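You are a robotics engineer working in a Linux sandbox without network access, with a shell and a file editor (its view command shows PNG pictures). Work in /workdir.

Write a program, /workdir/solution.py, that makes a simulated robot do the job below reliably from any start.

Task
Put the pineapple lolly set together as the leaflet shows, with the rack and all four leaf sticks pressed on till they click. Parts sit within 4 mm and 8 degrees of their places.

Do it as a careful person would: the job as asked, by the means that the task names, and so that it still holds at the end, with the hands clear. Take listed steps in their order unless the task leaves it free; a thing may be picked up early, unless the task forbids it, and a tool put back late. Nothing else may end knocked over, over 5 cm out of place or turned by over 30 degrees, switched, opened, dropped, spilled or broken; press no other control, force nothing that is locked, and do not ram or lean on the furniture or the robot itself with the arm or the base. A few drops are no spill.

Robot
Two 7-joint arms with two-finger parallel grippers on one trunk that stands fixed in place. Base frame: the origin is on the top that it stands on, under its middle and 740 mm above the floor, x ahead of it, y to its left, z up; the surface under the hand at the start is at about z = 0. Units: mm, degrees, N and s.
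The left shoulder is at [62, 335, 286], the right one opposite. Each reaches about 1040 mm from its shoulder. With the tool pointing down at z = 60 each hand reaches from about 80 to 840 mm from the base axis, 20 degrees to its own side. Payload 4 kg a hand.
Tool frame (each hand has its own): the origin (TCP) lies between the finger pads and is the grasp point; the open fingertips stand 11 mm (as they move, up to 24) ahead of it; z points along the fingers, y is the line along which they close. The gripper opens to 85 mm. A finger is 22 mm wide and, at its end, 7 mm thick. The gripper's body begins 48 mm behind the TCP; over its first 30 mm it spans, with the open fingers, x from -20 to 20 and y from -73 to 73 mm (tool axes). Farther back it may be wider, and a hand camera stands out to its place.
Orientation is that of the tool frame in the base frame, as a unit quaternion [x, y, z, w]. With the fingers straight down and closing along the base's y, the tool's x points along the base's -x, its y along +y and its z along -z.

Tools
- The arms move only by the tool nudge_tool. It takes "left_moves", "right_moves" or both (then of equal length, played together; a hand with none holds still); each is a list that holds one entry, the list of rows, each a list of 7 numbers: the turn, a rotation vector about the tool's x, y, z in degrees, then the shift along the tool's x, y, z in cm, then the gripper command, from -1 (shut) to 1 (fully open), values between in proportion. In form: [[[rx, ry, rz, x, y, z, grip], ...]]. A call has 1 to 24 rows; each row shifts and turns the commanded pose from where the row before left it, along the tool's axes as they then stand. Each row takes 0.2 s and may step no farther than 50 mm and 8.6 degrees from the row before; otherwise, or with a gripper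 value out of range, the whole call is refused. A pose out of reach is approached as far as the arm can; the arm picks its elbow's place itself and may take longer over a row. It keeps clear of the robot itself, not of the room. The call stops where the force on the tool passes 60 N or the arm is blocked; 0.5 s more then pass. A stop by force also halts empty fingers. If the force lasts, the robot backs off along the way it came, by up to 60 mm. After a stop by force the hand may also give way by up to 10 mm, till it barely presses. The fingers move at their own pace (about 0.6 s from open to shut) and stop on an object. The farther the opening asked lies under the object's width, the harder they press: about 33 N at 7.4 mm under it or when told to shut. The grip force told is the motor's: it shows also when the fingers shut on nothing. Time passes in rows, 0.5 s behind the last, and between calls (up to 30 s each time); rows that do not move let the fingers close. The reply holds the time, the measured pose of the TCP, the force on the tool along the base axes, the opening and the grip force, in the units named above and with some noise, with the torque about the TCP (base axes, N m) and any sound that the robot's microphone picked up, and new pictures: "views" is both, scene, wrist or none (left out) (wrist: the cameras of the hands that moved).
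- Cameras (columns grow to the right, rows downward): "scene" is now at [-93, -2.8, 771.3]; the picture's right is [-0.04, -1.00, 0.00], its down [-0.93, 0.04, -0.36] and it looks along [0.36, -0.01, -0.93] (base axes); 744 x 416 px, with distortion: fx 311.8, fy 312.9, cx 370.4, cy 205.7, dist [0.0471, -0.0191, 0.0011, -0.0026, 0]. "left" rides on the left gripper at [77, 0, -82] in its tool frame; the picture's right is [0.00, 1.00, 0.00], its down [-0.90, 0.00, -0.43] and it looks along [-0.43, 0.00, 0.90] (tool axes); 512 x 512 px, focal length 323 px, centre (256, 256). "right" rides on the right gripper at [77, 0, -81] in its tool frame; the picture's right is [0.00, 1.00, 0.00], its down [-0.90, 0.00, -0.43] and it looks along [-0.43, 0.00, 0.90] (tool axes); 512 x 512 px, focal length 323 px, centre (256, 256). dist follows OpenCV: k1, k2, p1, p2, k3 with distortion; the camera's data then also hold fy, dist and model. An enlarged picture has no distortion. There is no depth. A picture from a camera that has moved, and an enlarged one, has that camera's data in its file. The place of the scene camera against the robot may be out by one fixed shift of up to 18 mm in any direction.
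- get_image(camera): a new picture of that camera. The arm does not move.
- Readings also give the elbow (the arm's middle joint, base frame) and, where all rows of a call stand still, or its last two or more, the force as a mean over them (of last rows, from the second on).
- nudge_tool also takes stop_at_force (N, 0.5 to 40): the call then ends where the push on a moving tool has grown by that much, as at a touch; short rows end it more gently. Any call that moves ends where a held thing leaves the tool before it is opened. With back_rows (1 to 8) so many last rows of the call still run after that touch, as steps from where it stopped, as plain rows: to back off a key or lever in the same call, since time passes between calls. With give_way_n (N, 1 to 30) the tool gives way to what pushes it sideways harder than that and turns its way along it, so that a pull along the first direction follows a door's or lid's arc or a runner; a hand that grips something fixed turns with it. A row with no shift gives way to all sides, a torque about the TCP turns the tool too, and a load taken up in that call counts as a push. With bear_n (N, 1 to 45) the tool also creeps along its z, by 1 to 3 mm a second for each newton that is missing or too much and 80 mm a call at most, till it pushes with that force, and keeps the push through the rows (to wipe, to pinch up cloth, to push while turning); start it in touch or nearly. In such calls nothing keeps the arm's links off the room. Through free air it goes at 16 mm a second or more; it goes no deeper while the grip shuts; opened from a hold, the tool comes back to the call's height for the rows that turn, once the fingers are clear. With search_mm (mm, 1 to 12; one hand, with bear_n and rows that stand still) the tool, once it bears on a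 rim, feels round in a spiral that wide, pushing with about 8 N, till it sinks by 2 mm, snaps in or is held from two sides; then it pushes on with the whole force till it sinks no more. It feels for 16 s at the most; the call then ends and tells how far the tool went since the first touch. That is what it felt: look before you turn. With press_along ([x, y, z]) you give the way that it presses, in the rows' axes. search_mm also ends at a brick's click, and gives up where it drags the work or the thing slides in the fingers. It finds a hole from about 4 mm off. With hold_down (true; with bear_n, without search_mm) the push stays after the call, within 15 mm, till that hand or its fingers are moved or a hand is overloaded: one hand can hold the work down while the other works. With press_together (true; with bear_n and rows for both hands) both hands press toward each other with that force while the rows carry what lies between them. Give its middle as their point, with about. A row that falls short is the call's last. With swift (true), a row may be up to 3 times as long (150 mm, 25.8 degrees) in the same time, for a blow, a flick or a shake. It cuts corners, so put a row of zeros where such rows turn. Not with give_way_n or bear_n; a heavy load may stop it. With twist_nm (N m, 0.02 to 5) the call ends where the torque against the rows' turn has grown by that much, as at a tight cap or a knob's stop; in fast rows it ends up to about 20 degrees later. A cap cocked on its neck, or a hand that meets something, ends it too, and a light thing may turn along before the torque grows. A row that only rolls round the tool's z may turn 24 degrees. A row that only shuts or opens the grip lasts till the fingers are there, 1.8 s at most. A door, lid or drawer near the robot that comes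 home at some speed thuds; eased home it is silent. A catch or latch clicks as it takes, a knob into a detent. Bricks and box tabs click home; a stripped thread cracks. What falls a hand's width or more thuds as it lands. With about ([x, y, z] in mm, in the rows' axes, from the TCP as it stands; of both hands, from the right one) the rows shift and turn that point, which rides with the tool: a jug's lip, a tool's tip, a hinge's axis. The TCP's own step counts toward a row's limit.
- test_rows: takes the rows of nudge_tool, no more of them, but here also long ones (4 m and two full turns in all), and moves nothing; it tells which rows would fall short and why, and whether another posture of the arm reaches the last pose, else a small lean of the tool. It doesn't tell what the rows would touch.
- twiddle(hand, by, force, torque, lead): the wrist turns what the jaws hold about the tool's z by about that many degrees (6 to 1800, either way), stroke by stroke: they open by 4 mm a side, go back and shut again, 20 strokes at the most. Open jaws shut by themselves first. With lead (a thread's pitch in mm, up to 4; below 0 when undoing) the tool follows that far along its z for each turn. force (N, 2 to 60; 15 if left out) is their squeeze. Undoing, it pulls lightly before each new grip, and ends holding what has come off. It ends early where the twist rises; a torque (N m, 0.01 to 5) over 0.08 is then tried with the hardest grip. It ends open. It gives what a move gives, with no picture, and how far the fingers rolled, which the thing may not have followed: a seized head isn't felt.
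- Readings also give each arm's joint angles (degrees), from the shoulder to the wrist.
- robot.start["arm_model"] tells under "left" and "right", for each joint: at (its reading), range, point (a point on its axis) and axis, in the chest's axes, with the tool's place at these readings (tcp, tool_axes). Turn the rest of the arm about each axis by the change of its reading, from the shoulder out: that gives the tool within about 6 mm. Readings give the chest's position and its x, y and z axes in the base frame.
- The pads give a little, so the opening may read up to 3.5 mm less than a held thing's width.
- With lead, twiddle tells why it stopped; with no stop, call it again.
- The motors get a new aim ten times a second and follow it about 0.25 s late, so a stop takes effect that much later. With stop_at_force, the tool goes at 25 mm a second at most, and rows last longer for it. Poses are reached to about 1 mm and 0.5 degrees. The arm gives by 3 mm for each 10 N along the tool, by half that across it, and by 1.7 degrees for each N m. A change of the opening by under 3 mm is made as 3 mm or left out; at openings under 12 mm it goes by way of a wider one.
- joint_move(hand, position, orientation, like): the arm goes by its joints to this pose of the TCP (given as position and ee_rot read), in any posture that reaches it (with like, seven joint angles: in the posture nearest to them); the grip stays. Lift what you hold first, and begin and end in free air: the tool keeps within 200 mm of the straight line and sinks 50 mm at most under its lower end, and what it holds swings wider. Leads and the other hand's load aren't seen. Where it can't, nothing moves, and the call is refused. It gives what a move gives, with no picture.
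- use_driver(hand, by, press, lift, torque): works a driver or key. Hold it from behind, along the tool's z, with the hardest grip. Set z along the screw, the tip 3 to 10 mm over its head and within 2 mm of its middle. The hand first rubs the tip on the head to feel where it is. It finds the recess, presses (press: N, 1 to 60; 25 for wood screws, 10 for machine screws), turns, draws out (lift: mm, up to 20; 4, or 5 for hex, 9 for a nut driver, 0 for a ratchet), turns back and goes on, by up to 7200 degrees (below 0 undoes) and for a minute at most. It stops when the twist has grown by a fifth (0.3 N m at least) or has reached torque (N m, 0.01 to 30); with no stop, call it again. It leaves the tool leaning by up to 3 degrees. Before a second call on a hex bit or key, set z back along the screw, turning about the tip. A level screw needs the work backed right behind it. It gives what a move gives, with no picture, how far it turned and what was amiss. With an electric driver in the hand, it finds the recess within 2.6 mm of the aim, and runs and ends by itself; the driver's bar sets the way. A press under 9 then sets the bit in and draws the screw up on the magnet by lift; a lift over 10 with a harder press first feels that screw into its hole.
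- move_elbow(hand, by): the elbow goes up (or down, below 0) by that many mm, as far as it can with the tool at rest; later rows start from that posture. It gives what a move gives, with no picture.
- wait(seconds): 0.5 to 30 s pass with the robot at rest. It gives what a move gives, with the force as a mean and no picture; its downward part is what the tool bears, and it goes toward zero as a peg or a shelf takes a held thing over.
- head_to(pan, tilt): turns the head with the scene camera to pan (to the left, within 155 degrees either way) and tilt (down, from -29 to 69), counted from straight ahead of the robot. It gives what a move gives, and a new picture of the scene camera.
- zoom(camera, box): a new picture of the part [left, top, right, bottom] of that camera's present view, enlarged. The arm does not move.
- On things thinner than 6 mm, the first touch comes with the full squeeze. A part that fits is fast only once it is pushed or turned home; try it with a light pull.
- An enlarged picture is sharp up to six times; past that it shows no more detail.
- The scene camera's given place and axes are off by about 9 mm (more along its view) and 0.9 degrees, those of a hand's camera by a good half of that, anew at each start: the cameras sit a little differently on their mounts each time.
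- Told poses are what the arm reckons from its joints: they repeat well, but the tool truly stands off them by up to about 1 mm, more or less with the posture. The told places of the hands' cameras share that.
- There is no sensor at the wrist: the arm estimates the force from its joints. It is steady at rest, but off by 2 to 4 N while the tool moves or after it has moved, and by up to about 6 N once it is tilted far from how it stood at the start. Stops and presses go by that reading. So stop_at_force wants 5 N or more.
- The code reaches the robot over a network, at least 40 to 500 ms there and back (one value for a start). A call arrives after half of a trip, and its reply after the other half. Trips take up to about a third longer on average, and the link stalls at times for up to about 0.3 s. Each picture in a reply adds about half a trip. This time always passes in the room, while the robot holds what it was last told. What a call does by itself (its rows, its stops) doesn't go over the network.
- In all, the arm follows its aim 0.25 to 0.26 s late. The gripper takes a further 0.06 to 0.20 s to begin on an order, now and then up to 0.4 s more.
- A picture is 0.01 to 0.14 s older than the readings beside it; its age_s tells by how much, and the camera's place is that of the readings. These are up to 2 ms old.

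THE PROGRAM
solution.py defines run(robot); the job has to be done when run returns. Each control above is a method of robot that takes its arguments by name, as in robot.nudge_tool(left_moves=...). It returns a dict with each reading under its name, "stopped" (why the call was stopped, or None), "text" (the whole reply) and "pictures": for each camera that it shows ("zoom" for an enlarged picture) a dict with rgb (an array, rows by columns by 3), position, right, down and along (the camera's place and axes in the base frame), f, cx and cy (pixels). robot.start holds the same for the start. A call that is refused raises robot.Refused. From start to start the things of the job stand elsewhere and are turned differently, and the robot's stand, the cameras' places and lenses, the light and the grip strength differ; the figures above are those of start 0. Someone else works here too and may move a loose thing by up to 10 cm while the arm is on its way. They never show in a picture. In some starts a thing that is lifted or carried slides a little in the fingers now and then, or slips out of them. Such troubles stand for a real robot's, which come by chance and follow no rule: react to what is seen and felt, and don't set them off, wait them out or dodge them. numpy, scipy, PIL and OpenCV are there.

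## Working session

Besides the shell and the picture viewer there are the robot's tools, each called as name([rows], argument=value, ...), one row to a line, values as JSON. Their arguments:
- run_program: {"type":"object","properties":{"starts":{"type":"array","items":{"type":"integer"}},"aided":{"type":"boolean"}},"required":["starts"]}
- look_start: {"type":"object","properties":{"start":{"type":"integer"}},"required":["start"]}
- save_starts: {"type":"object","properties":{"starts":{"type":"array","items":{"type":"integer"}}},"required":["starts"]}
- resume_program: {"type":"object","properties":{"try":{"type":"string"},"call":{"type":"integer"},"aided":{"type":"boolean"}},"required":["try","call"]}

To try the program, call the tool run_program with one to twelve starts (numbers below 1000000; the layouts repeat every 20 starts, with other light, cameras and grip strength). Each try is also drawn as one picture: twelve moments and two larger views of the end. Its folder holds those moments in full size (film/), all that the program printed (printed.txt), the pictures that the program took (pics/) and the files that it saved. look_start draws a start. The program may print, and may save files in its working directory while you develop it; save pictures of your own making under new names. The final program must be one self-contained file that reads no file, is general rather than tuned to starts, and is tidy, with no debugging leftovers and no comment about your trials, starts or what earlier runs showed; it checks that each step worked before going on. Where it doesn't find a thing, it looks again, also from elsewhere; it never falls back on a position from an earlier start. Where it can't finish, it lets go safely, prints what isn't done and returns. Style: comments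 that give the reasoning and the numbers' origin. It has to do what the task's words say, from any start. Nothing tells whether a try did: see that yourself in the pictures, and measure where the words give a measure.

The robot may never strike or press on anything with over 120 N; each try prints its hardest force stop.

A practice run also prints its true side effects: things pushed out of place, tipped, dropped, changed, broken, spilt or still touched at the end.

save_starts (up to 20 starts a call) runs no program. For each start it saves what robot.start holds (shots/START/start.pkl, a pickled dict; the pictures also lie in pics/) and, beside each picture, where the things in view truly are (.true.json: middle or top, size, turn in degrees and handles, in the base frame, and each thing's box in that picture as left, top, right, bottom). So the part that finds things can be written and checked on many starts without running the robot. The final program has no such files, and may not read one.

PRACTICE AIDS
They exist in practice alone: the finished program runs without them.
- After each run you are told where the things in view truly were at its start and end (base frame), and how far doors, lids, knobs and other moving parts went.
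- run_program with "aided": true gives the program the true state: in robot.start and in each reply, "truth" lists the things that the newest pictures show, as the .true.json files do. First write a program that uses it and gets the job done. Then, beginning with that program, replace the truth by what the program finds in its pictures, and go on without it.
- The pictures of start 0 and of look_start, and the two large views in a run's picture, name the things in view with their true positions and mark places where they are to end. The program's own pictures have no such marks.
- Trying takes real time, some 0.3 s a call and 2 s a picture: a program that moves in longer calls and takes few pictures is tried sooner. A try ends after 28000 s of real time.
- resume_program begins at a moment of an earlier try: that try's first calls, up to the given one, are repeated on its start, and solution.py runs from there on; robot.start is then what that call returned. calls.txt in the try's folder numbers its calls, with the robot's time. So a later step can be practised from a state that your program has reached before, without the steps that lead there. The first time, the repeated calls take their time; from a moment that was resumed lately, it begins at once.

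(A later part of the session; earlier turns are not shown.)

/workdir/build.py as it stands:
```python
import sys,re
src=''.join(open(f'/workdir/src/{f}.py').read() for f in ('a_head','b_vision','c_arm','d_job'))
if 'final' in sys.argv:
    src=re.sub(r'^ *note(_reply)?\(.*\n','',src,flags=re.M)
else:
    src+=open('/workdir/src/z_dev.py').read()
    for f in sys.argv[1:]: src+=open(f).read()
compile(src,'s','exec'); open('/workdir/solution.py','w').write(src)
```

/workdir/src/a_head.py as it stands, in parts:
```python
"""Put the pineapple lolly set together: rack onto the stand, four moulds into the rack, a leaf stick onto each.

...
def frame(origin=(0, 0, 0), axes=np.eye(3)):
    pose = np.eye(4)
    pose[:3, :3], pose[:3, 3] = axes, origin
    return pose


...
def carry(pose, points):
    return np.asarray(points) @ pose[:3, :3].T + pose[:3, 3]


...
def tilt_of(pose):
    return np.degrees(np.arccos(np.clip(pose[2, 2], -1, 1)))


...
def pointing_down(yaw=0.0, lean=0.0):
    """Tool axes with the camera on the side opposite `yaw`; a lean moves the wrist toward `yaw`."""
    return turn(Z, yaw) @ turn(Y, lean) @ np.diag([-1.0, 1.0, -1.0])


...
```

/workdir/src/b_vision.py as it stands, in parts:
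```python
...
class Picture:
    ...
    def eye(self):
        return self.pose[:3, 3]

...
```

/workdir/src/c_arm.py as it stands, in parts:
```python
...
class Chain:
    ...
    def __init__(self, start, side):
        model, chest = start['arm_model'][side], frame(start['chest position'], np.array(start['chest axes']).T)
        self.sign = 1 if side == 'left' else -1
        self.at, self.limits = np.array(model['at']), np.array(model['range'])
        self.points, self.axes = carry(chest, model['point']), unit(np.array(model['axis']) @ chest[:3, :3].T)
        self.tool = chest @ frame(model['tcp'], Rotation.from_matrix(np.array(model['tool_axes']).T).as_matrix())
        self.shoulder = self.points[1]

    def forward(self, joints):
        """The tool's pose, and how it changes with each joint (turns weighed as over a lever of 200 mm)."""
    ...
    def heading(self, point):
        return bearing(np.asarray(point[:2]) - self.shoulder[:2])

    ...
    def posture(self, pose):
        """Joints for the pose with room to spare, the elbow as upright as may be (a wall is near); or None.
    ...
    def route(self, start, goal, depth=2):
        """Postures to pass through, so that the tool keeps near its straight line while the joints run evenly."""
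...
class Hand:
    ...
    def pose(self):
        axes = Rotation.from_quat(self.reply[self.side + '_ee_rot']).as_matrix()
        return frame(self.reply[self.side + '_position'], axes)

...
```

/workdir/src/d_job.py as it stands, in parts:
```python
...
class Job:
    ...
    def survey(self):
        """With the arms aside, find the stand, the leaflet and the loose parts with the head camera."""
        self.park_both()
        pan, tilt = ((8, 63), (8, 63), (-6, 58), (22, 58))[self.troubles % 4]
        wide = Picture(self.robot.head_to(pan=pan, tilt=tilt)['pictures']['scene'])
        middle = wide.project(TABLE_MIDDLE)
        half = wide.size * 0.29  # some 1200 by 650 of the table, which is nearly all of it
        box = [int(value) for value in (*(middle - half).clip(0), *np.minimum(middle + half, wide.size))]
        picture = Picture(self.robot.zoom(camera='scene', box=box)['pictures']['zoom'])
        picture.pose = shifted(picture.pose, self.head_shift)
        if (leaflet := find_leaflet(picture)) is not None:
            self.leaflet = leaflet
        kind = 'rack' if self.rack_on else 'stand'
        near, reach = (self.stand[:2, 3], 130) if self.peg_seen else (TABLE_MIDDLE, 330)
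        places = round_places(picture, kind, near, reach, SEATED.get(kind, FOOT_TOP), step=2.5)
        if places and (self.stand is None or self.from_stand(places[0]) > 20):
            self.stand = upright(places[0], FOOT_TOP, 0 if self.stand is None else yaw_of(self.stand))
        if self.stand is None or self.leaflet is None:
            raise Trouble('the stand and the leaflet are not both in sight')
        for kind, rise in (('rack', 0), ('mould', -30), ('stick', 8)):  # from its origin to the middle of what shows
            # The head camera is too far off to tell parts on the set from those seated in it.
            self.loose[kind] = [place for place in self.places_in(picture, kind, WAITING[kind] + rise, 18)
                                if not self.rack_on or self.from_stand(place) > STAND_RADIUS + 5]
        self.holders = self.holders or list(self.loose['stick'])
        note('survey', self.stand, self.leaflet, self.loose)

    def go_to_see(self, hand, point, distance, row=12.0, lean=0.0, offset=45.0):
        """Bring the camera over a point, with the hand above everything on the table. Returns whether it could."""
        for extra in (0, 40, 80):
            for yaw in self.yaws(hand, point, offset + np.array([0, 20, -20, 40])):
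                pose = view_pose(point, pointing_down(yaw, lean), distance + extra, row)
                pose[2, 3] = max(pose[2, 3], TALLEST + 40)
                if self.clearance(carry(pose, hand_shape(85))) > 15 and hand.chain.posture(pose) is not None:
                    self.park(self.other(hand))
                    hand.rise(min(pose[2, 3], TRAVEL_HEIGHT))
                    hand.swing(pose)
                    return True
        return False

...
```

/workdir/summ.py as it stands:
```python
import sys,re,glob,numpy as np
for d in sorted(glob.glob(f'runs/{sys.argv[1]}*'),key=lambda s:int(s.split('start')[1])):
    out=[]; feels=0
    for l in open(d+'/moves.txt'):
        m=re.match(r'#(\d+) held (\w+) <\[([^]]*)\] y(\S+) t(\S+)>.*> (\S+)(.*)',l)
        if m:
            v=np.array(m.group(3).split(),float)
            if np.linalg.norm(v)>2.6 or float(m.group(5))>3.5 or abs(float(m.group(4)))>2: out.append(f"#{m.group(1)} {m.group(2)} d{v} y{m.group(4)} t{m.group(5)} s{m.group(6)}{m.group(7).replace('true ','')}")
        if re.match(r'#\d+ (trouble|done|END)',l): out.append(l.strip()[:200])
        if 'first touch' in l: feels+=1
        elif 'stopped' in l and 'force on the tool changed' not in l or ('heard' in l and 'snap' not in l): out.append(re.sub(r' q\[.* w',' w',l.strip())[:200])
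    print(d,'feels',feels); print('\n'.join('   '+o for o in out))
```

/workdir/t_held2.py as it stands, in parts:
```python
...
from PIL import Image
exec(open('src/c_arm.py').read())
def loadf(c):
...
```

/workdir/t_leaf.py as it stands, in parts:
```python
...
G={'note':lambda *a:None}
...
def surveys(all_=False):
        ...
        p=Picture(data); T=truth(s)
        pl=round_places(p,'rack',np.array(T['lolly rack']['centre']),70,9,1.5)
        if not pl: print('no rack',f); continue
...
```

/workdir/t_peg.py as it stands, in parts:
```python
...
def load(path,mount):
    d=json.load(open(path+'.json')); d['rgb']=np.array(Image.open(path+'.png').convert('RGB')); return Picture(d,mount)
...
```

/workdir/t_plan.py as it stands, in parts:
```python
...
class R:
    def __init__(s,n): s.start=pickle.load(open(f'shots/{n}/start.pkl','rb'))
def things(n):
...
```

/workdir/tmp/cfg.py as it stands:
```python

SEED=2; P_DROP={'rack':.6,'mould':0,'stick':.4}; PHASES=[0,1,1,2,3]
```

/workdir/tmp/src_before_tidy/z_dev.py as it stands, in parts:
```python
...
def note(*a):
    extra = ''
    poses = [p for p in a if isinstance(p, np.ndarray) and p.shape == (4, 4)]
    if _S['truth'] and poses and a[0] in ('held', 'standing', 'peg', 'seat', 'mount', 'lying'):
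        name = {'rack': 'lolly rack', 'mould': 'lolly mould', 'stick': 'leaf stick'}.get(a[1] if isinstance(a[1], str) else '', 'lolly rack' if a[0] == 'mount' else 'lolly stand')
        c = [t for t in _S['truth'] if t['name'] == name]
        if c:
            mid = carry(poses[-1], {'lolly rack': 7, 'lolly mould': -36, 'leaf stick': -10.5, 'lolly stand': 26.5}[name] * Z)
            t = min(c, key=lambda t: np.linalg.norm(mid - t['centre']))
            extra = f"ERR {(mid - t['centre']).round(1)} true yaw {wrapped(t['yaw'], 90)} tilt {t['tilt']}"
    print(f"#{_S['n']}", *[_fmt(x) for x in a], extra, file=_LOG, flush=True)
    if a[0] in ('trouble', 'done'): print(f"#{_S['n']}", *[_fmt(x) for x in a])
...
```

View /workdir/tmp/m4.jpg

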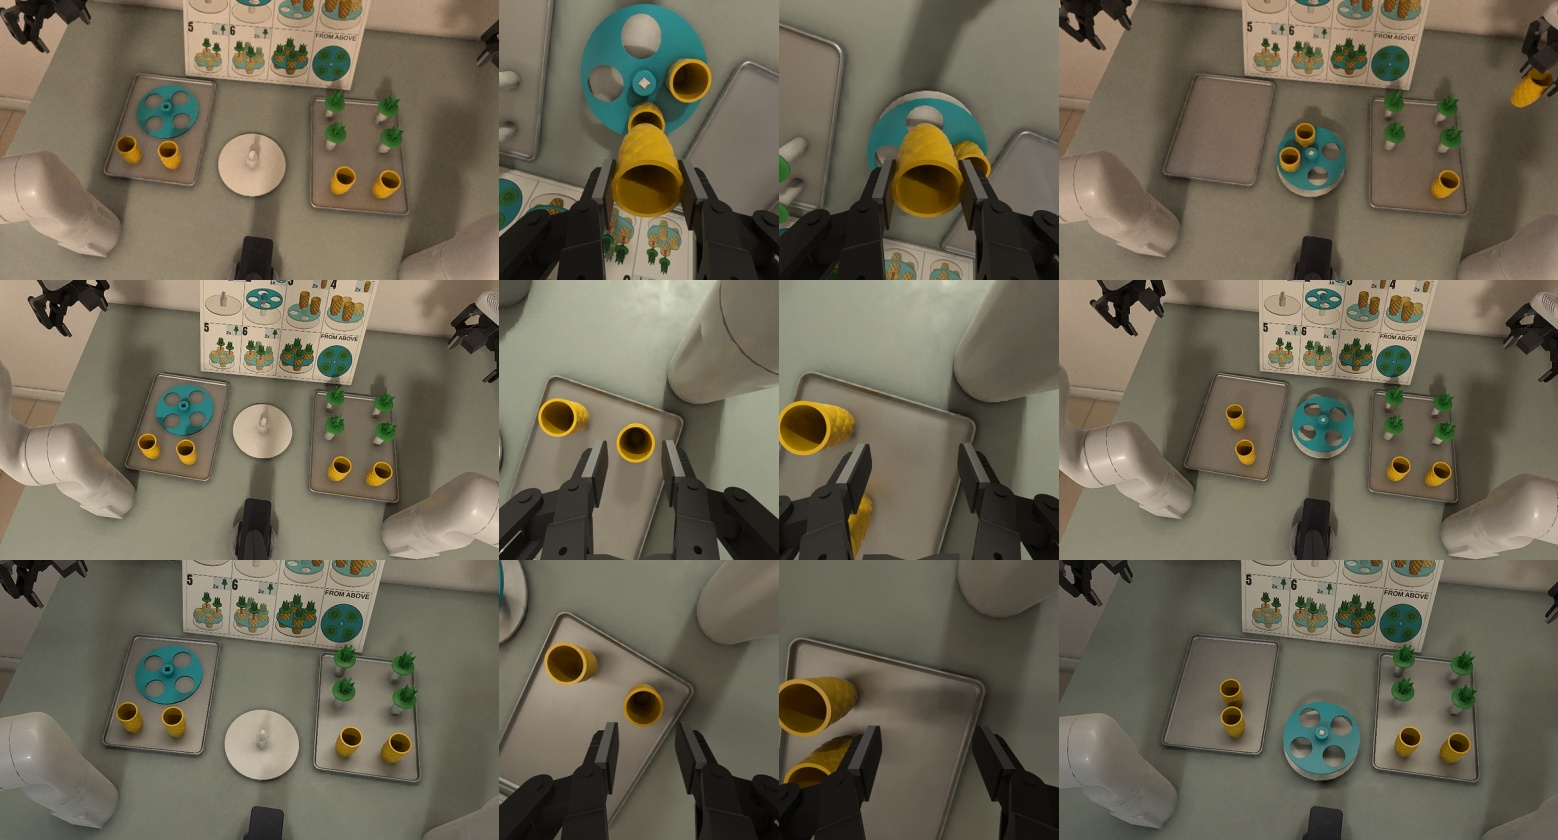

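```bash
cd /workdir && cat > t_surv.py <<'E'
import t_leaf; from t_leaf import *
exec(open('src/c_arm.py').read()+open('src/d_job.py').read(),G)
Job=G['Job']; start=pickle.load(open('shots/1000/start.pkl','rb'))
def truths(s):
    best=[]
    for k in [s%20]+list(range(1000+s%20,1136,20)):
        for f in glob.glob(f'shots/{k}/pics/000_scene.true.json'):
            t=json.load(open(f))['things']
            if len(t)>len(best): best=t
    return best
class R:
    def __init__(s,f,data):
        s.start=start; s.d=data
        n=int(f.split('/')[-1][:3]); w=f[:f.rindex('/')]+f'/{n-1:03d}_scene'
        s.w=json.load(open(w+'.json')); s.w['rgb']=cv2.imread(w+'.png')[:,:,::-1]
    def head_to(s,**k): return {'pictures':{'scene':s.w}}
    def zoom(s,**k): return {'pictures':{'zoom':s.d}}
rows=[]
for s,f,data in surveys():
    j=Job(R(f,data)); j.park_both=lambda:None; j.survey(); T=truths(s)
    sh=np.array([t for t in T if t['name']=='lolly rack'][0]['centre'][:2])-j.loose['rack'][0]
    e=[np.linalg.norm(j.stand[:2,3]+sh-[t for t in T if t['name']=='lolly stand'][0]['centre'][:2])]
    for k,n in(('mould','lolly mould'),('stick','leaf stick')):
        C=np.array([t['centre'][:2] for t in T if t['name']==n]); e.append(max(np.linalg.norm(C-p-sh,axis=1).min() for p in j.loose[k]))
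    cnt=[len(v) for v in j.loose.values()]; rows.append((np.linalg.norm(sh),*e))
    if cnt!=[1,4,4] or max(e)>16: print(f,cnt,np.array(rows[-1]))
print(len(rows),np.percentile(rows,[50,95,100],axis=0))
# opening swing
out=[]
for d in glob.glob('shots/*'):
    st=pickle.load(open(d+'/start.pkl','rb'))
    if 'arm_model' not in st: continue
    for side,y in(('left',400),('right',-380)):
        h=G['Hand'](type('r',(),{'start':st}),side); c=h.chain
        goal=frame([360,y,260],pointing_down(c.heading([360,y])+c.sign*45)); q=c.posture(goal); a=h.joints; P=[]
        for b in c.route(a,q):
            for t in np.linspace(0,1,15):
                qq=a+(b-a)*t; pose=c.forward(qq)[0]; pts=carry(pose,G['hand_shape'](85))
                turns=Rotation.from_rotvec(c.axes*(qq-c.at)[:,None],degrees=True).as_matrix(); M=np.eye(4)
                for m,p in zip(turns[:3],c.points[:3]): M=M@frame(p-m@p,m)
                el=carry(M,c.points[3])
                P.append((pts[:,0].max(),pts[:,2].min(),pts[:,2].max(),pts[:,1].min(),el[1],tilt_of(pose@np.diag([1,-1,-1,1]))))
            a=b
        P=np.array(P); out.append((int(d[6:]),c.sign,*h.pose[:3,3],abs(q-h.joints).max(),P[0,0],P[:,0].max(),P[:,1].min(),P[0,2],P[:,2].max(),P[0,3],P[:,3].min(),P[0,4],P[:,4].min(),P[:,5].max()))
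O=np.array(out); np.set_printoptions(precision=0)
print('start side x y z dq | x0 xmax zmin | ztop0 ztopmax | y0 ymin | ely0 elymin tilt')
for sg in(1,-1): print(np.percentile(O[O[:,1]==sg],[0,5,50,95,100],axis=0))
Rr=O[O[:,1]==-1]
print(Rr[np.argsort(Rr[:,12]-np.minimum(Rr[:,11],-480))[:5]]); print(O[np.argsort(O[:,6]-O[:,7])[:5]]);print(O[np.argsort(O[:,8])[:4]])
E
python3 t_surv.py 2>&1 | tail -60
```

```text
runs/018_start3/pics/005_zoom.png [1, 4, 4] [26.1  4.6 20.9 13.9]
runs/019_start15/pics/009_zoom.png [1, 4, 4] [14.2 10.4 18.7 23.2]
runs/019_start22/pics/006_zoom.png [1, 4, 4] [ 5.2  8.8 16.1 14.9]
runs/021_start43/pics/010_zoom.png [1, 4, 4] [10.7  4.4 16.8  8.8]
runs/024_start56/pics/007_zoom.png [1, 4, 4] [13.9  7.4 17.5 12.4]
runs/024_start68/pics/010_zoom.png [1, 4, 4] [33.2  8.4 16.9 14.6]
runs/033_start114/pics/007_zoom.png [1, 4, 4] [ 7.5  6.4 18.  14.6]
runs/033_start123/pics/008_zoom.png [1, 4, 4] [17.3  8.3 16.1 13.9]
runs/034_start250862/pics/007_zoom.png [1, 4, 4] [25.7  9.4 18.2 16.8]
runs/034_start305589/pics/008_zoom.png [1, 4, 4] [22.2 11.6 23.2 24.5]
runs/034_start913405/pics/007_zoom.png [1, 4, 4] [21.2  7.  17.6 18.2]
runs/042_start1083/pics/007_zoom.png [1, 3, 4] [ 7.6  8.6 17.1 16.3]
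runs/043_start236830/pics/007_zoom.png [1, 4, 4] [ 9.9  7.8 12.5 16.6]
104 [[16.1  4.8  9.9  9.3]
 [30.2  9.3 17.6 16.2]
 [34.6 11.6 23.2 24.5]]
start side x y z dq | x0 xmax zmin | ztop0 ztopmax | y0 ymin | ely0 elymin tilt
[[     0.      1.    363.    -28.    247.     25.    405.    443.    233.    577.    590.   -101.   -101.    163.    163.      0.]
 [     8.      1.    376.     -5.    253.     27.    418.    445.    240.    584.    590.    -78.    -78.    211.    211.      0.]
 [  1056.      1.    456.     76.    305.     53.    498.    514.    249.    635.    635.      2.      2.    272.    272.      2.]
 [  1131.      1.    543.    326.    351.     94.    585.    585.    249.    681.    681.    252.    252.    447.    343.      6.]
 [913405.      1.    560.    430.    357.    296.    602.    602.    249.    687.    687.    357.    295.    536.    343.     12.]]
[[     0.     -1.    353.   -523.    247.     26.    395.    432.    215.    577.    590.   -597.   -607.   -577.   -577.      0.]
 [     8.     -1.    370.   -475.    253.     33.    412.    432.    229.    583.    590.   -549.   -568.   -566.   -566.      1.]
 [  1056.     -1.    447.   -313.    305.    126.    489.    511.    249.    636.    638.   -387.   -440.   -335.   -347.      7.]
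 [  1131.     -1.    529.    -78.    352.    286.    571.    574.    249.    682.    683.   -152.   -438.   -221.   -341.     15.]
 [913405.     -1.    559.    -11.    357.    290.    602.    602.    249.    687.    687.    -84.   -438.    -93.   -340.     16.]]
[[  1097.     -1.    547.   -413.    281.    284.    589.    590.    245.    611.    611.   -487.   -527.   -255.   -344.      7.]
 [  1044.     -1.    495.   -398.    330.    281.    537.    546.    248.    660.    660.   -471.   -519.   -224.   -342.      7.]
 [  1127.     -1.    484.   -440.    350.    277.    525.    534.    249.    680.    680.   -512.   -551.   -247.   -342.      7.]
 [660248.     -1.    465.   -408.    308.    282.    507.    520.    246.    639.    639.   -481.   -519.   -243.   -341.      6.]
 [  1055.     -1.    480.   -434.    336.    277.    521.    531.    249.    666.    666.   -508.   -546.   -243.   -342.      7.]]
[[1025.    1.  386.  250.  338.   95.  428.  493.  248.  668.  668.  177.  177.  507.  343.   12.]
 [1015.    1.  376.   13.  249.   62.  418.  482.  238.  579.  592.  -61.  -61.  226.  226.    0.]
 [1027.    1.  376.   14.  262.   60.  418.  481.  249.  592.  596.  -59.  -59.  233.  233.    0.]
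 [1009.    1.  376.   18.  252.   48.  417.  479.  241.  582.  591.  -56.  -56.  255.  255.    1.]
 [1121.    1.  376.   21.  259.   61.  418.  479.  248.  590.  594.  -52.  -52.  233.  233.    0.]]
[[   9.   -1.  430. -333.  247.   89.  472.  529.  215.  577.  590. -406. -440. -572. -572.   16.]
 [  38.   -1.  472. -412.  252.  281.  515.  523.  226.  582.  590. -486. -517. -249. -342.    6.]
 [1049.   -1.  479. -403.  250.  283.  522.  529.  227.  580.  590. -476. -510. -250. -342.    6.]
 [1086.   -1.  480. -254.  272.   65.  522.  522.  227.  602.  602. -328. -440. -460. -460.    8.]]
```

```bash
cd /workdir && cat >> t_surv.py <<'E'
off={}
for s in range(20):
    T=truths(s); off[s]=round(max(t['centre'][1] for t in T if t['name']=='lolly rack')/50-4.1)*50
print(off)
W=np.array([off[int(r[0])%20]-650 for r in Rr])
A=np.column_stack([Rr[:,0],W,Rr[:,3],Rr[:,5],Rr[:,11]-W,Rr[:,12]-W,Rr[:,13]-W,Rr[:,14]-W])
print('start wall y dq hand0 handmin elbow0 elbowmin'); print(A[np.argsort(A[:,5])[:8]])
E
python3 t_surv.py 2>&1 | tail -11
```

```text
 [1086.   -1.  480. -254.  272.   65.  522.  522.  227.  602.  602. -328. -440. -460. -460.    8.]]
{0: 0, 1: 0, 2: 50, 3: 150, 4: 0, 5: 150, 6: 100, 7: 0, 8: 0, 9: 0, 10: 100, 11: 50, 12: 0, 13: 0, 14: 50, 15: 0, 16: 0, 17: 0, 18: 0, 19: 100}
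start wall y dq hand0 handmin elbow0 elbowmin
[[  1017.   -650.   -523.    276.     53.     43.    324.    301.]
 [  1124.   -650.   -512.    277.     65.     56.    327.    304.]
 [  1035.   -650.   -506.    278.     70.     57.    333.    303.]
 [  1036.   -650.   -507.    277.     70.     59.    332.    304.]
 [  1005.   -500.   -128.     34.    299.     60.    165.    153.]
 [  1105.   -500.   -146.     36.    280.     60.    156.    152.]
 [  1025.   -500.   -117.     32.    310.     60.    175.    155.]
 [913405.   -500.   -127.     34.    300.     60.    177.    156.]]
```

run_program(starts=[700012,700113,700214,700315,700416,700517,700618,700719,700800,700901,701002,701103], aided=true)

```text
start 700012: the program ran to its end; ended at 357 s after 209 calls; force stops 0; side effects: none; picture: runs/046_start700012/film.png
truly, at the start (base frame, mm): lolly stand middle [282.0, -18.0, 35.0], turned 111.0 degrees; lolly mould middle [183.0, 250.0, 40.0], turned -90.0 degrees; lolly mould middle [183.0, 160.0, 40.0], turned -90.0 degrees; lolly mould middle [183.0, -190.0, 40.0], turned -90.0 degrees; lolly mould middle [183.0, -280.0, 40.0], turned -90.0 degrees; lolly rack middle [315.0, 205.0, 16.0], turned -75.0 degrees; leaf stick middle [363.0, -175.0, 56.0], turned -90.0 degrees; leaf stick middle [363.0, -295.0, 56.0], turned -90.0 degrees; leaf stick middle [285.0, -175.0, 56.0], turned -90.0 degrees; leaf stick middle [285.0, -295.0, 56.0], turned -90.0 degrees; leaflet middle [533.0, 65.0, 133.0], turned -87.0 degrees; baking tray middle [273.0, -235.0, 29.0], turned -90.0 degrees; baking tray middle [273.0, 205.0, 6.0], turned -90.0 degrees
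truly, at the end (base frame, mm): lolly stand middle [281.0, -20.0, 35.0], turned 112.0 degrees; lolly mould middle [299.0, 22.0, 45.0], turned -66.0 degrees; lolly mould middle [238.0, -2.0, 45.0], turned -96.0 degrees; lolly mould middle [322.0, -38.0, 45.0], turned -91.0 degrees; lolly mould middle [262.0, -62.0, 45.0], turned -65.0 degrees; lolly rack middle [281.0, -20.0, 56.0], turned -68.0 degrees; leaf stick middle [238.0, -2.0, 73.0], turned -56.0 degrees; leaf stick middle [262.0, -62.0, 73.0], turned -43.0 degrees; leaf stick middle [299.0, 22.0, 73.0], turned -63.0 degrees; leaf stick middle [322.0, -38.0, 73.0], turned -7.0 degrees; baking tray middle [273.0, -237.0, 29.0], turned -90.0 degrees; baking tray middle [273.0, 205.0, 6.0], turned -90.0 degrees; leaflet middle [533.0, 65.0, 133.0], turned -87.0 degrees
#208 done True [stick stick stick stick]
real 200 s cpu 5

start 700113: the program ran to its end; ended at 358 s after 208 calls; force stops 0; side effects: none; picture: runs/046_start700113/film.png
truly, at the start (base frame, mm): lolly stand middle [301.0, -42.0, 35.0], turned -102.0 degrees; lolly mould middle [181.0, 238.0, 40.0], turned -89.0 degrees; lolly mould middle [182.0, 148.0, 40.0], turned -89.0 degrees; lolly mould middle [177.0, -217.0, 40.0], turned -91.0 degrees; lolly mould middle [175.0, -307.0, 40.0], turned -91.0 degrees; lolly rack middle [314.0, 194.0, 16.0], turned -74.0 degrees; leaf stick middle [357.0, -205.0, 56.0], turned -91.0 degrees; leaf stick middle [355.0, -325.0, 56.0], turned -91.0 degrees; leaf stick middle [279.0, -204.0, 56.0], turned -91.0 degrees; leaf stick middle [277.0, -323.0, 56.0], turned -91.0 degrees; leaflet middle [523.0, -15.0, 133.0], turned -90.0 degrees; baking tray middle [266.0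, -263.0, 29.0], turned -91.0 degrees
truly, at the end (base frame, mm): lolly stand middle [300.0, -42.0, 35.0], turned -102.0 degrees; lolly mould middle [275.0, -2.0, 45.0], turned -109.0 degrees; lolly mould middle [338.0, -16.0, 45.0], turned -81.0 degrees; lolly mould middle [261.0, -67.0, 45.0], turned -84.0 degrees; lolly mould middle [326.0, -79.0, 45.0], turned -106.0 degrees; lolly rack middle [300.0, -42.0, 56.0], turned -102.0 degrees; leaf stick middle [338.0, -16.0, 73.0], turned -66.0 degrees; leaf stick middle [326.0, -79.0, 73.0], turned -42.0 degrees; leaf stick middle [275.0, -2.0, 73.0], turned -33.0 degrees; leaf stick middle [261.0, -67.0, 73.0], turned 4.0 degrees; baking tray middle [266.0, -264.0, 29.0], turned -91.0 degrees; baking tray middle [272.0, 194.0, 6.0], turned -89.0 degrees
#207 done True [stick stick stick stick]
real 198 s cpu 5

start 700214: the program ran to its end; ended at 332 s after 208 calls; force stops 0; side effects: none; picture: runs/046_start700214/film.png
truly, at the start (base frame, mm): lolly stand middle [203.0, 37.0, 35.0], turned 12.0 degrees; lolly mould middle [175.0, 296.0, 40.0], turned -88.0 degrees; lolly mould middle [178.0, 206.0, 40.0], turned -88.0 degrees; lolly mould middle [183.0, -140.0, 40.0], turned -90.0 degrees; lolly mould middle [183.0, -230.0, 40.0], turned -90.0 degrees; lolly rack middle [309.0, 254.0, 16.0], turned -73.0 degrees; leaf stick middle [363.0, -125.0, 56.0], turned -90.0 degrees; leaf stick middle [363.0, -245.0, 56.0], turned -90.0 degrees; leaf stick middle [285.0, -125.0, 56.0], turned -90.0 degrees; leaf stick middle [285.0, -245.0, 56.0], turned -90.0 degrees; leaflet middle [538.0, 28.0, 133.0], turned -92.0 degrees; baking tray middle [267.0, 253.0, 6.0], turned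 -88.0 degrees; baking tray middle [273.0, -185.0, 29.0], turned -90.0 degrees
truly, at the end (base frame, mm): lolly stand middle [203.0, 37.0, 35.0], turned 12.0 degrees; lolly mould middle [229.0, 76.0, 45.0], turned -71.0 degrees; lolly mould middle [164.0, 63.0, 45.0], turned -110.0 degrees; lolly mould middle [242.0, 11.0, 45.0], turned -101.0 degrees; lolly mould middle [179.0, -1.0, 45.0], turned -44.0 degrees; lolly rack middle [203.0, 37.0, 56.0], turned -78.0 degrees; leaf stick middle [164.0, 63.0, 73.0], turned -109.0 degrees; leaf stick middle [179.0, -1.0, 73.0], turned -30.0 degrees; leaf stick middle [229.0, 76.0, 73.0], turned -65.0 degrees; leaf stick middle [242.0, 11.0, 73.0], turned -23.0 degrees; baking tray middle [273.0, -186.0, 29.0], turned -90.0 degrees; baking tray middle [267.0, 253.0, 6.0], turned -88.0 degrees; leaflet middle [538.0, 28.0, 133.0], turned -92.0 degrees
#207 done True [stick stick stick stick]
real 193 s cpu 5

start 700315: the program ran to its end; ended at 383 s after 209 calls; force stops 0; side effects: none; picture: runs/046_start700315/film.png
truly, at the start (base frame, mm): lolly stand middle [282.0, -21.0, 35.0], turned -71.0 degrees; lolly mould middle [183.0, 250.0, 40.0], turned -90.0 degrees; lolly mould middle [183.0, 160.0, 40.0], turned -90.0 degrees; lolly mould middle [179.0, -206.0, 40.0], turned -88.0 degrees; lolly mould middle [181.0, -296.0, 40.0], turned -88.0 degrees; lolly rack middle [315.0, 205.0, 16.0], turned -75.0 degrees; leaf stick middle [358.0, -186.0, 56.0], turned -88.0 degrees; leaf stick middle [362.0, -306.0, 56.0], turned -88.0 degrees; leaf stick middle [280.0, -188.0, 56.0], turned -88.0 degrees; leaf stick middle [284.0, -308.0, 56.0], turned -88.0 degrees; leaflet middle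 [534.0, -5.0, 133.0], turned -90.0 degrees; baking tray middle [270.0, -249.0, 29.0], turned -88.0 degrees; baking tray middle [273.0, 205.0, 6.0], turned -90.0 degrees
truly, at the end (base frame, mm): lolly stand middle [282.0, -21.0, 35.0], turned -71.0 degrees; lolly mould middle [302.0, 20.0, 45.0], turned -63.0 degrees; lolly mould middle [241.0, 0.0, 45.0], turned -95.0 degrees; lolly mould middle [323.0, -42.0, 45.0], turned -90.0 degrees; lolly mould middle [261.0, -63.0, 45.0], turned 52.0 degrees; lolly rack middle [282.0, -21.0, 56.0], turned -71.0 degrees; leaf stick middle [302.0, 20.0, 73.0], turned -60.0 degrees; leaf stick middle [323.0, -42.0, 73.0], turned -44.0 degrees; leaf stick middle [241.0, 0.0, 73.0], turned -30.0 degrees; leaf stick middle [261.0, -63.0, 73.0], turned 3.0 degrees; baking tray middle [271.0, -248.0, 29.0], turned -88.0 degrees; baking tray middle [273.0, 205.0, 6.0], turned -90.0 degrees
#208 done True [stick stick stick stick]
real 208 s cpu 5

start 700416: the program ran to its end; ended at 384 s after 207 calls; force stops 0; side effects: none; picture: runs/046_start700416/film.png
truly, at the start (base frame, mm): lolly stand middle [267.0, -18.0, 35.0], turned -93.0 degrees; lolly mould middle [175.0, 239.0, 40.0], turned -90.0 degrees; lolly mould middle [175.0, 149.0, 40.0], turned -90.0 degrees; lolly mould middle [183.0, -190.0, 40.0], turned -90.0 degrees; lolly mould middle [183.0, -280.0, 40.0], turned -90.0 degrees; lolly rack middle [307.0, 194.0, 16.0], turned -75.0 degrees; leaf stick middle [363.0, -175.0, 56.0], turned -90.0 degrees; leaf stick middle [363.0, -295.0, 56.0], turned -90.0 degrees; leaf stick middle [285.0, -175.0, 56.0], turned -90.0 degrees; leaf stick middle [285.0, -295.0, 56.0],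 turned -90.0 degrees; leaflet middle [528.0, -27.0, 133.0], turned -90.0 degrees; baking tray middle [273.0, -235.0, 29.0], turned -90.0 degrees
truly, at the end (base frame, mm): lolly stand middle [266.0, -18.0, 35.0], turned -93.0 degrees; lolly mould middle [236.0, 17.0, 45.0], turned -111.0 degrees; lolly mould middle [299.0, 13.0, 45.0], turned -64.0 degrees; lolly mould middle [232.0, -49.0, 45.0], turned -65.0 degrees; lolly mould middle [297.0, -52.0, 45.0], turned -94.0 degrees; lolly rack middle [266.0, -18.0, 56.0], turned -93.0 degrees; leaf stick middle [236.0, 17.0, 73.0], turned -56.0 degrees; leaf stick middle [232.0, -49.0, 73.0], turned -38.0 degrees; leaf stick middle [299.0, 13.0, 73.0], turned -67.0 degrees; leaf stick middle [297.0, -52.0, 73.0], turned -5.0 degrees; baking tray middle [273.0, -235.0, 29.0], turned -90.0 degrees; baking tray middle [265.0, 194.0, 6.0], turned -90.0 degrees; leaflet middle [528.0, -27.0, 133.0], turned -90.0 degrees
#206 done True [stick stick stick stick]
real 208 s cpu 5

start 700517: the program ran to its end; ended at 343 s after 208 calls; force stops 0; side effects: none; picture: runs/046_start700517/film.png
truly, at the start (base frame, mm): lolly stand middle [266.0, -9.0, 35.0], turned 168.0 degrees; lolly mould middle [183.0, 250.0, 40.0], turned -90.0 degrees; lolly mould middle [183.0, 160.0, 40.0], turned -90.0 degrees; lolly mould middle [183.0, -190.0, 40.0], turned -90.0 degrees; lolly mould middle [183.0, -280.0, 40.0], turned -90.0 degrees; lolly rack middle [315.0, 205.0, 16.0], turned -75.0 degrees; leaf stick middle [363.0, -175.0, 56.0], turned -90.0 degrees; leaf stick middle [363.0, -295.0, 56.0], turned -90.0 degrees; leaf stick middle [285.0, -175.0, 56.0], turned -90.0 degrees; leaf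 stick middle [285.0, -295.0, 56.0], turned -90.0 degrees; leaflet middle [530.0, 34.0, 133.0], turned -89.0 degrees; baking tray middle [273.0, -235.0, 29.0], turned -90.0 degrees; baking tray middle [273.0, 205.0, 6.0], turned -90.0 degrees
truly, at the end (base frame, mm): lolly stand middle [265.0, -8.0, 35.0], turned 167.0 degrees; lolly mould middle [240.0, 32.0, 45.0], turned -115.0 degrees; lolly mould middle [304.0, 18.0, 45.0], turned -87.0 degrees; lolly mould middle [225.0, -32.0, 45.0], turned -79.0 degrees; lolly mould middle [290.0, -47.0, 45.0], turned -92.0 degrees; lolly rack middle [265.0, -8.0, 56.0], turned -102.0 degrees; leaf stick middle [304.0, 18.0, 73.0], turned -63.0 degrees; leaf stick middle [290.0, -47.0, 73.0], turned -45.0 degrees; leaf stick middle [240.0, 32.0, 73.0], turned -47.0 degrees; leaf stick middle [225.0, -32.0, 73.0], turned 6.0 degrees; baking tray middle [273.0, -236.0, 29.0], turned -90.0 degrees; baking tray middle [273.0, 205.0, 6.0], turned -90.0 degrees; leaflet middle [530.0, 34.0, 133.0], turned -89.0 degrees
#207 done True [stick stick stick stick]
real 189 s cpu 5

start 700618: the program ran to its end; ended at 369 s after 213 calls; force stops 0; side effects: none; picture: runs/046_start700618/film.png
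truly, at the start (base frame, mm): lolly stand middle [263.0, 2.0, 35.0], turned -176.0 degrees; lolly mould middle [174.0, 263.0, 40.0], turned -91.0 degrees; lolly mould middle [173.0, 173.0, 40.0], turned -91.0 degrees; lolly mould middle [177.0, -175.0, 40.0], turned -90.0 degrees; lolly mould middle [178.0, -265.0, 40.0], turned -90.0 degrees; lolly rack middle [306.0, 216.0, 16.0], turned -76.0 degrees; leaf stick middle [357.0, -158.0, 56.0], turned -90.0 degrees; leaf stick middle [358.0, -278.0, 56.0], turned -90.0 degrees; leaf stick middle [279.0, -159.0, 56.0], turned -90.0 degrees; leaf stick middle [280.0, -279.0, 56.0], turned -90.0 degrees; leaflet middle [521.0, -64.0, 133.0], turned -90.0 degrees; baking tray middle [267.0, -219.0, 29.0], turned -90.0 degrees
truly, at the end (base frame, mm): lolly stand middle [262.0, 1.0, 35.0], turned -176.0 degrees; lolly mould middle [292.0, 36.0, 45.0], turned -97.0 degrees; lolly mould middle [227.0, 31.0, 45.0], turned -97.0 degrees; lolly mould middle [296.0, -29.0, 45.0], turned -108.0 degrees; lolly mould middle [232.0, -34.0, 45.0], turned -88.0 degrees; lolly rack middle [262.0, 1.0, 56.0], turned -86.0 degrees; leaf stick middle [292.0, 36.0, 73.0], turned -63.0 degrees; leaf stick middle [296.0, -29.0, 73.0], turned -46.0 degrees; leaf stick middle [227.0, 31.0, 73.0], turned -49.0 degrees; leaf stick middle [232.0, -34.0, 73.0], turned 3.0 degrees; baking tray middle [266.0, -220.0, 29.0], turned -90.0 degrees; baking tray middle [264.0, 217.0, 6.0], turned -91.0 degrees; leaflet middle [521.0, -64.0, 133.0], turned -90.0 degrees
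#212 done True [stick stick stick stick]
real 206 s cpu 5

start 700719: the program ran to its end; ended at 380 s after 208 calls; force stops 0; side effects: none; picture: runs/046_start700719/film.png
truly, at the start (base frame, mm): lolly stand middle [251.0, 84.0, 35.0], turned -82.0 degrees; lolly mould middle [183.0, 350.0, 40.0], turned -90.0 degrees; lolly mould middle [183.0, 260.0, 40.0], turned -90.0 degrees; lolly mould middle [183.0, -90.0, 40.0], turned -90.0 degrees; lolly mould middle [183.0, -180.0, 40.0], turned -90.0 degrees; lolly rack middle [315.0, 305.0, 16.0], turned -75.0 degrees; leaf stick middle [363.0, -75.0, 56.0], turned -90.0 degrees; leaf stick middle [363.0, -195.0, 56.0], turned -90.0 degrees; leaf stick middle [285.0, -75.0, 56.0], turned -90.0 degrees; leaf stick middle [285.0, -195.0, 56.0], turned -90.0 degrees; leaflet middle [537.0, 87.0, 133.0], turned -91.0 degrees; baking tray middle [273.0, -135.0, 29.0], turned -90.0 degrees; baking tray middle [273.0, 305.0, 6.0], turned -90.0 degrees
truly, at the end (base frame, mm): lolly stand middle [251.0, 84.0, 35.0], turned -83.0 degrees; lolly mould middle [279.0, 121.0, 45.0], turned -110.0 degrees; lolly mould middle [216.0, 113.0, 45.0], turned -113.0 degrees; lolly mould middle [288.0, 56.0, 45.0], turned -137.0 degrees; lolly mould middle [223.0, 48.0, 45.0], turned -61.0 degrees; lolly rack middle [251.0, 84.0, 56.0], turned -83.0 degrees; leaf stick middle [216.0, 113.0, 73.0], turned -59.0 degrees; leaf stick middle [288.0, 56.0, 73.0], turned -56.0 degrees; leaf stick middle [279.0, 121.0, 73.0], turned -75.0 degrees; leaf stick middle [223.0, 48.0, 73.0], turned -24.0 degrees; baking tray middle [273.0, 305.0, 6.0], turned -90.0 degrees; baking tray middle [273.0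, -135.0, 29.0], turned -90.0 degrees
#207 done True [stick stick stick stick]
real 202 s cpu 5

start 700800: the program ran to its end; ended at 343 s after 208 calls; force stops 0; side effects: none; picture: runs/046_start700800/film.png
truly, at the start (base frame, mm): lolly stand middle [277.0, -1.0, 35.0], turned -91.0 degrees; lolly mould middle [180.0, 255.0, 40.0], turned -90.0 degrees; lolly mould middle [179.0, 165.0, 40.0], turned -90.0 degrees; lolly mould middle [179.0, -170.0, 40.0], turned -91.0 degrees; lolly mould middle [178.0, -260.0, 40.0], turned -91.0 degrees; lolly rack middle [312.0, 209.0, 16.0], turned -75.0 degrees; leaf stick middle [359.0, -157.0, 56.0], turned -91.0 degrees; leaf stick middle [357.0, -277.0, 56.0], turned -91.0 degrees; leaf stick middle [281.0, -156.0, 56.0], turned -91.0 degrees; leaf stick middle [279.0, -276.0, 56.0], turned -91.0 degrees; leaflet middle [525.0, -105.0, 133.0], turned -91.0 degrees; baking tray middle [268.0, -216.0, 29.0], turned -91.0 degrees; baking tray middle [270.0, 209.0, 6.0], turned -90.0 degrees
truly, at the end (base frame, mm): lolly stand middle [277.0, -1.0, 35.0], turned -92.0 degrees; lolly mould middle [246.0, 33.0, 45.0], turned -115.0 degrees; lolly mould middle [310.0, 31.0, 45.0], turned -72.0 degrees; lolly mould middle [243.0, -32.0, 45.0], turned -72.0 degrees; lolly mould middle [308.0, -35.0, 45.0], turned -100.0 degrees; lolly rack middle [277.0, -1.0, 56.0], turned -92.0 degrees; leaf stick middle [310.0, 31.0, 73.0], turned -65.0 degrees; leaf stick middle [308.0, -35.0, 73.0], turned -50.0 degrees; leaf stick middle [246.0, 33.0, 73.0], turned -51.0 degrees; leaf stick middle [243.0, -32.0, 73.0], turned -1.0 degrees; baking tray middle [268.0, -216.0, 29.0], turned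 -91.0 degrees; baking tray middle [270.0, 209.0, 6.0], turned -90.0 degrees; leaflet middle [525.0, -105.0, 133.0], turned -91.0 degrees
#207 done True [stick stick stick stick]
real 189 s cpu 5

start 700901: the program ran to its end; ended at 374 s after 209 calls; force stops 0; side effects: none; picture: runs/046_start700901/film.png
truly, at the start (base frame, mm): lolly stand middle [288.0, -19.0, 35.0], turned -177.0 degrees; lolly mould middle [173.0, 255.0, 40.0], turned -88.0 degrees; lolly mould middle [177.0, 165.0, 40.0], turned -88.0 degrees; lolly mould middle [180.0, -180.0, 40.0], turned -89.0 degrees; lolly mould middle [182.0, -270.0, 40.0], turned -89.0 degrees; lolly rack middle [307.0, 215.0, 16.0], turned -73.0 degrees; leaf stick middle [360.0, -162.0, 56.0], turned -89.0 degrees; leaf stick middle [362.0, -282.0, 56.0], turned -89.0 degrees; leaf stick middle [282.0, -164.0, 56.0], turned -89.0 degrees; leaf stick middle [284.0, -283.0, 56.0], turned -89.0 degrees; leaflet middle [543.0, 4.0, 133.0], turned -91.0 degrees; baking tray middle [271.0, -224.0, 29.0], turned -89.0 degrees; baking tray middle [265.0, 213.0, 6.0], turned -88.0 degrees
truly, at the end (base frame, mm): lolly stand middle [288.0, -20.0, 35.0], turned -178.0 degrees; lolly mould middle [320.0, 14.0, 45.0], turned -75.0 degrees; lolly mould middle [254.0, 13.0, 45.0], turned -90.0 degrees; lolly mould middle [321.0, -51.0, 45.0], turned -109.0 degrees; lolly mould middle [257.0, -53.0, 45.0], turned -45.0 degrees; lolly rack middle [288.0, -20.0, 56.0], turned -88.0 degrees; leaf stick middle [320.0, 14.0, 73.0], turned -65.0 degrees; leaf stick middle [321.0, -51.0, 73.0], turned -50.0 degrees; leaf stick middle [254.0, 13.0, 73.0], turned -57.0 degrees; leaf stick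 middle [257.0, -53.0, 73.0], turned -2.0 degrees; baking tray middle [271.0, -224.0, 29.0], turned -89.0 degrees; baking tray middle [265.0, 213.0, 6.0], turned -88.0 degrees
#208 done True [stick stick stick stick]
real 198 s cpu 5

start 701002: the program ran to its end; ended at 375 s after 207 calls; force stops 0; side effects: none; picture: runs/046_start701002/film.png
truly, at the start (base frame, mm): lolly stand middle [255.0, 34.0, 35.0], turned -20.0 degrees; lolly mould middle [233.0, 300.0, 40.0], turned -90.0 degrees; lolly mould middle [233.0, 210.0, 40.0], turned -90.0 degrees; lolly mould middle [224.0, -159.0, 40.0], turned -87.0 degrees; lolly mould middle [228.0, -249.0, 40.0], turned -87.0 degrees; lolly rack middle [365.0, 255.0, 16.0], turned -75.0 degrees; leaf stick middle [404.0, -136.0, 56.0], turned -87.0 degrees; leaf stick middle [409.0, -256.0, 56.0], turned -87.0 degrees; leaf stick middle [326.0, -139.0, 56.0], turned -87.0 degrees; leaf stick middle [331.0, -259.0, 56.0], turned -87.0 degrees; leaflet middle [579.0, 27.0, 133.0], turned -88.0 degrees; baking tray middle [323.0, 255.0, 6.0], turned -90.0 degrees; baking tray middle [316.0, -200.0, 29.0], turned -87.0 degrees
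truly, at the end (base frame, mm): lolly stand middle [254.0, 34.0, 35.0], turned -20.0 degrees; lolly mould middle [235.0, 76.0, 45.0], turned -135.0 degrees; lolly mould middle [296.0, 54.0, 45.0], turned -105.0 degrees; lolly mould middle [212.0, 15.0, 45.0], turned -68.0 degrees; lolly mould middle [273.0, -8.0, 45.0], turned -105.0 degrees; lolly rack middle [254.0, 34.0, 56.0], turned -110.0 degrees; leaf stick middle [235.0, 76.0, 73.0], turned -51.0 degrees; leaf stick middle [212.0, 15.0, 73.0], turned -18.0 degrees; leaf stick middle [296.0, 54.0, 73.0], turned -65.0 degrees; leaf stick middle [273.0, -8.0, 73.0], turned -32.0 degrees; baking tray middle [316.0, -200.0, 29.0], turned -88.0 degrees; baking tray middle [323.0, 255.0, 6.0], turned -90.0 degrees
#206 done True [stick stick stick stick]
real 200 s cpu 4

start 701103: the program ran to its end; ended at 342 s after 213 calls; force stops 0; side effects: none; picture: runs/046_start701103/film.png
truly, at the start (base frame, mm): lolly stand middle [255.0, 165.0, 35.0], turned -90.0 degrees; lolly mould middle [178.0, 328.0, 40.0], turned -90.0 degrees; lolly mould middle [183.0, -40.0, 40.0], turned -90.0 degrees; lolly mould middle [183.0, -130.0, 40.0], turned -90.0 degrees; lolly rack middle [310.0, 373.0, 16.0], turned -75.0 degrees; leaf stick middle [363.0, -25.0, 56.0], turned -90.0 degrees; leaf stick middle [363.0, -145.0, 56.0], turned -90.0 degrees; leaf stick middle [285.0, -25.0, 56.0], turned -90.0 degrees; leaf stick middle [285.0, -145.0, 56.0], turned -90.0 degrees; baking tray middle [268.0, 373.0, 6.0], turned -90.0 degrees; leaflet middle [529.0, 135.0, 133.0], turned -91.0 degrees; baking tray middle [273.0, -85.0, 29.0], turned -90.0 degrees
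truly, at the end (base frame, mm): lolly stand middle [255.0, 165.0, 35.0], turned -90.0 degrees; lolly mould middle [287.0, 198.0, 45.0], turned -159.0 degrees; lolly mould middle [223.0, 198.0, 45.0], turned -115.0 degrees; lolly mould middle [287.0, 132.0, 45.0], turned -153.0 degrees; lolly mould middle [223.0, 133.0, 45.0], turned -63.0 degrees; lolly rack middle [255.0, 165.0, 56.0], turned -90.0 degrees; leaf stick middle [223.0, 198.0, 73.0], turned -63.0 degrees; leaf stick middle [223.0, 133.0, 73.0], turned -50.0 degrees; leaf stick middle [287.0, 198.0, 73.0], turned -78.0 degrees; leaf stick middle [287.0, 132.0, 73.0], turned -52.0 degrees; baking tray middle [268.0, 373.0, 6.0], turned -90.0 degrees; baking tray middle [273.0, -85.0, 29.0], turned -90.0 degrees
#212 done True [stick stick stick stick]
real 189 s cpu 5
```

```bash
cd /workdir && python3 summ.py 046 | grep -v "done True" | sed "s/('mould', //g; s/('stick', //g" | cut -c1-170
```

```text
runs/046_start700012 feels 1
   #68 mould d[ 2.14  1.54 -0.76] y-0.3 t0.0 s0.69 ERR [ 0.6  3.4 -0.4] yaw 23.0 tilt 3
   #9999 END [0.3, 45.0, 0), 0.7, 45.0, 0), 1.3, 45.0, 0), 1.1, 45.0, 0), 0.7, 73.0, 0), 1.1, 73.0, 0), 0.3, 73.0, 0), 1.3,
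runs/046_start700113 feels 0
   #84 mould d[2.13 0.98 4.05] y-0.2 t0.2 s0.66 ERR [0.9 0.7 0.9] yaw 8.0 tilt 1
   #9999 END [1.4, 45.0, 0), 1.1, 45.0, 0), 0.4, 45.0, 0), 1.8, 45.0, 0), 1.1, 73.0, 0), 1.8, 73.0, 0), 1.4, 73.0, 0), 0.4,
runs/046_start700214 feels 0
   #9999 END [1.0, 45.0, 0), 1.0, 45.0, 0), 1.0, 45.0, 0), 1.2, 45.0, 0), 1.0, 73.0, 0), 1.2, 73.0, 0), 1.0, 73.0, 0), 1.0,
runs/046_start700315 feels 0
   #9999 END [0.4, 45.0, 0), 0.9, 45.0, 0), 0.9, 45.0, 0), 1.1, 45.0, 0), 0.4, 73.0, 0), 0.9, 73.0, 0), 0.9, 73.0, 0), 1.1,
runs/046_start700416 feels 1
   #32 rack d[1.55 0.08 1.08] y-6.3 t0.2 s0.96 ERR [-0.1 -0.7  1.2] yaw -9.0 tilt 0
   #83 mould d[3.94 0.03 2.74] y-0.0 t3.6 s0.78 ERR [-0.1 -0.2  1.3] yaw 21.0 tilt 4
   #9999 END [1.1, 45.0, 0), 1.2, 45.0, 0), 0.3, 45.0, 0), 0.3, 45.0, 0), 1.1, 73.0, 0), 0.3, 73.0, 0), 1.2, 73.0, 0), 0.3,
runs/046_start700517 feels 0
   #9999 END [1.4, 45.0, 0), 1.0, 45.0, 0), 1.8, 45.0, 0), 0.4, 45.0, 0), 1.0, 73.0, 0), 0.4, 73.0, 0), 1.4, 73.0, 0), 1.8,
runs/046_start700618 feels 0
   #9999 END [0.3, 45.0, 0), 0.3, 45.0, 0), 0.7, 45.0, 0), 0.3, 45.0, 0), 0.3, 73.0, 0), 0.7, 73.0, 0), 0.3, 73.0, 0), 0.3,
runs/046_start700719 feels 0
   #9999 END [0.8, 45.0, 0), 1.4, 45.0, 0), 0.8, 45.0, 0), 0.4, 45.0, 0), 1.4, 73.0, 0), 0.8, 73.0, 0), 0.8, 73.0, 0), 0.4,
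runs/046_start700800 feels 0
   #9999 END [0.5, 45.0, 0), 0.9, 45.0, 0), 0.5, 45.0, 0), 0.5, 45.0, 0), 0.9, 73.0, 0), 0.5, 73.0, 0), 0.5, 73.0, 0), 0.5,
runs/046_start700901 feels 0
   #9999 END [0.7, 45.0, 0), 1.7, 45.0, 0), 0.7, 45.0, 0), 0.7, 45.0, 0), 0.7, 73.0, 0), 0.7, 73.0, 0), 1.7, 73.0, 0), 0.7,
runs/046_start701002 feels 0
   #9999 END [0.5, 45.0, 0), 0.6, 45.0, 0), 0.5, 45.0, 0), 0.5, 45.0, 0), 0.5, 73.0, 0), 0.5, 73.0, 0), 0.6, 73.0, 0), 0.5,
runs/046_start701103 feels 1
   #9999 END [0.7, 45.0, 0), 0.7, 45.0, 0), 0.7, 45.0, 0), 0.7, 45.0, 0), 0.7, 73.0, 0), 0.7, 73.0, 0), 0.7, 73.0, 0), 0.7,
```

```bash
cd /workdir && cat src/x_drop.py
```

```text
# ---- practice only: open the fingers on the way, to try the recovery
import zlib
_D = {}
_line_up, _move = Job.line_up, Hand.move
def _lu(self, hand, slot):
    if 'rng' not in _D:
        _D['rng'] = np.random.default_rng(zlib.crc32(self.robot.start['pictures']['scene']['rgb'].tobytes()) + SEED); _D['done'] = set()
    key = (hand.kind, slot); _D['at'] = None
    if key not in _D['done']:
        _D['done'].add(key)
        if _D['rng'].random() < P_DROP[hand.kind]: _D['at'] = int(_D['rng'].choice(PHASES)); _D['share'] = _D['rng'].uniform(0.1, 1)
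    _D['n'] = 0
    try: return _line_up(self, hand, slot)
    finally: _D['at'] = None
def _mv(self, goal, *a, **k):
    if self.kind and _D.get('at') is not None:
        if _D['n'] == _D['at']:
            s = self.aim; f = _D['share']
            _move(self, frame(s[:3, 3] + f * (goal[:3, 3] - s[:3, 3]), s[:3, :3] @ turn(turn_of(s[:3, :3].T @ goal[:3, :3]), f)), *a, **k)
            note('done', 'TESTDROP', self.kind, _D['at'], self.pose[:3, 3].round()); self.grip(self.width + 6); self.grip(0)
        _D['n'] += 1
    return _move(self, goal, *a, **k)
Job.line_up, Hand.move = _lu, _mv
```

```bash
cd /workdir && printf "\nSEED=5; PHASES=[0,0,1]; P_DROP={'rack':0.25,'mould':0.18,'stick':0.18}\n" > tmp/cfg.py && python3 build.py src/x_drop.py tmp/cfg.py
```

```text
(no output)
```

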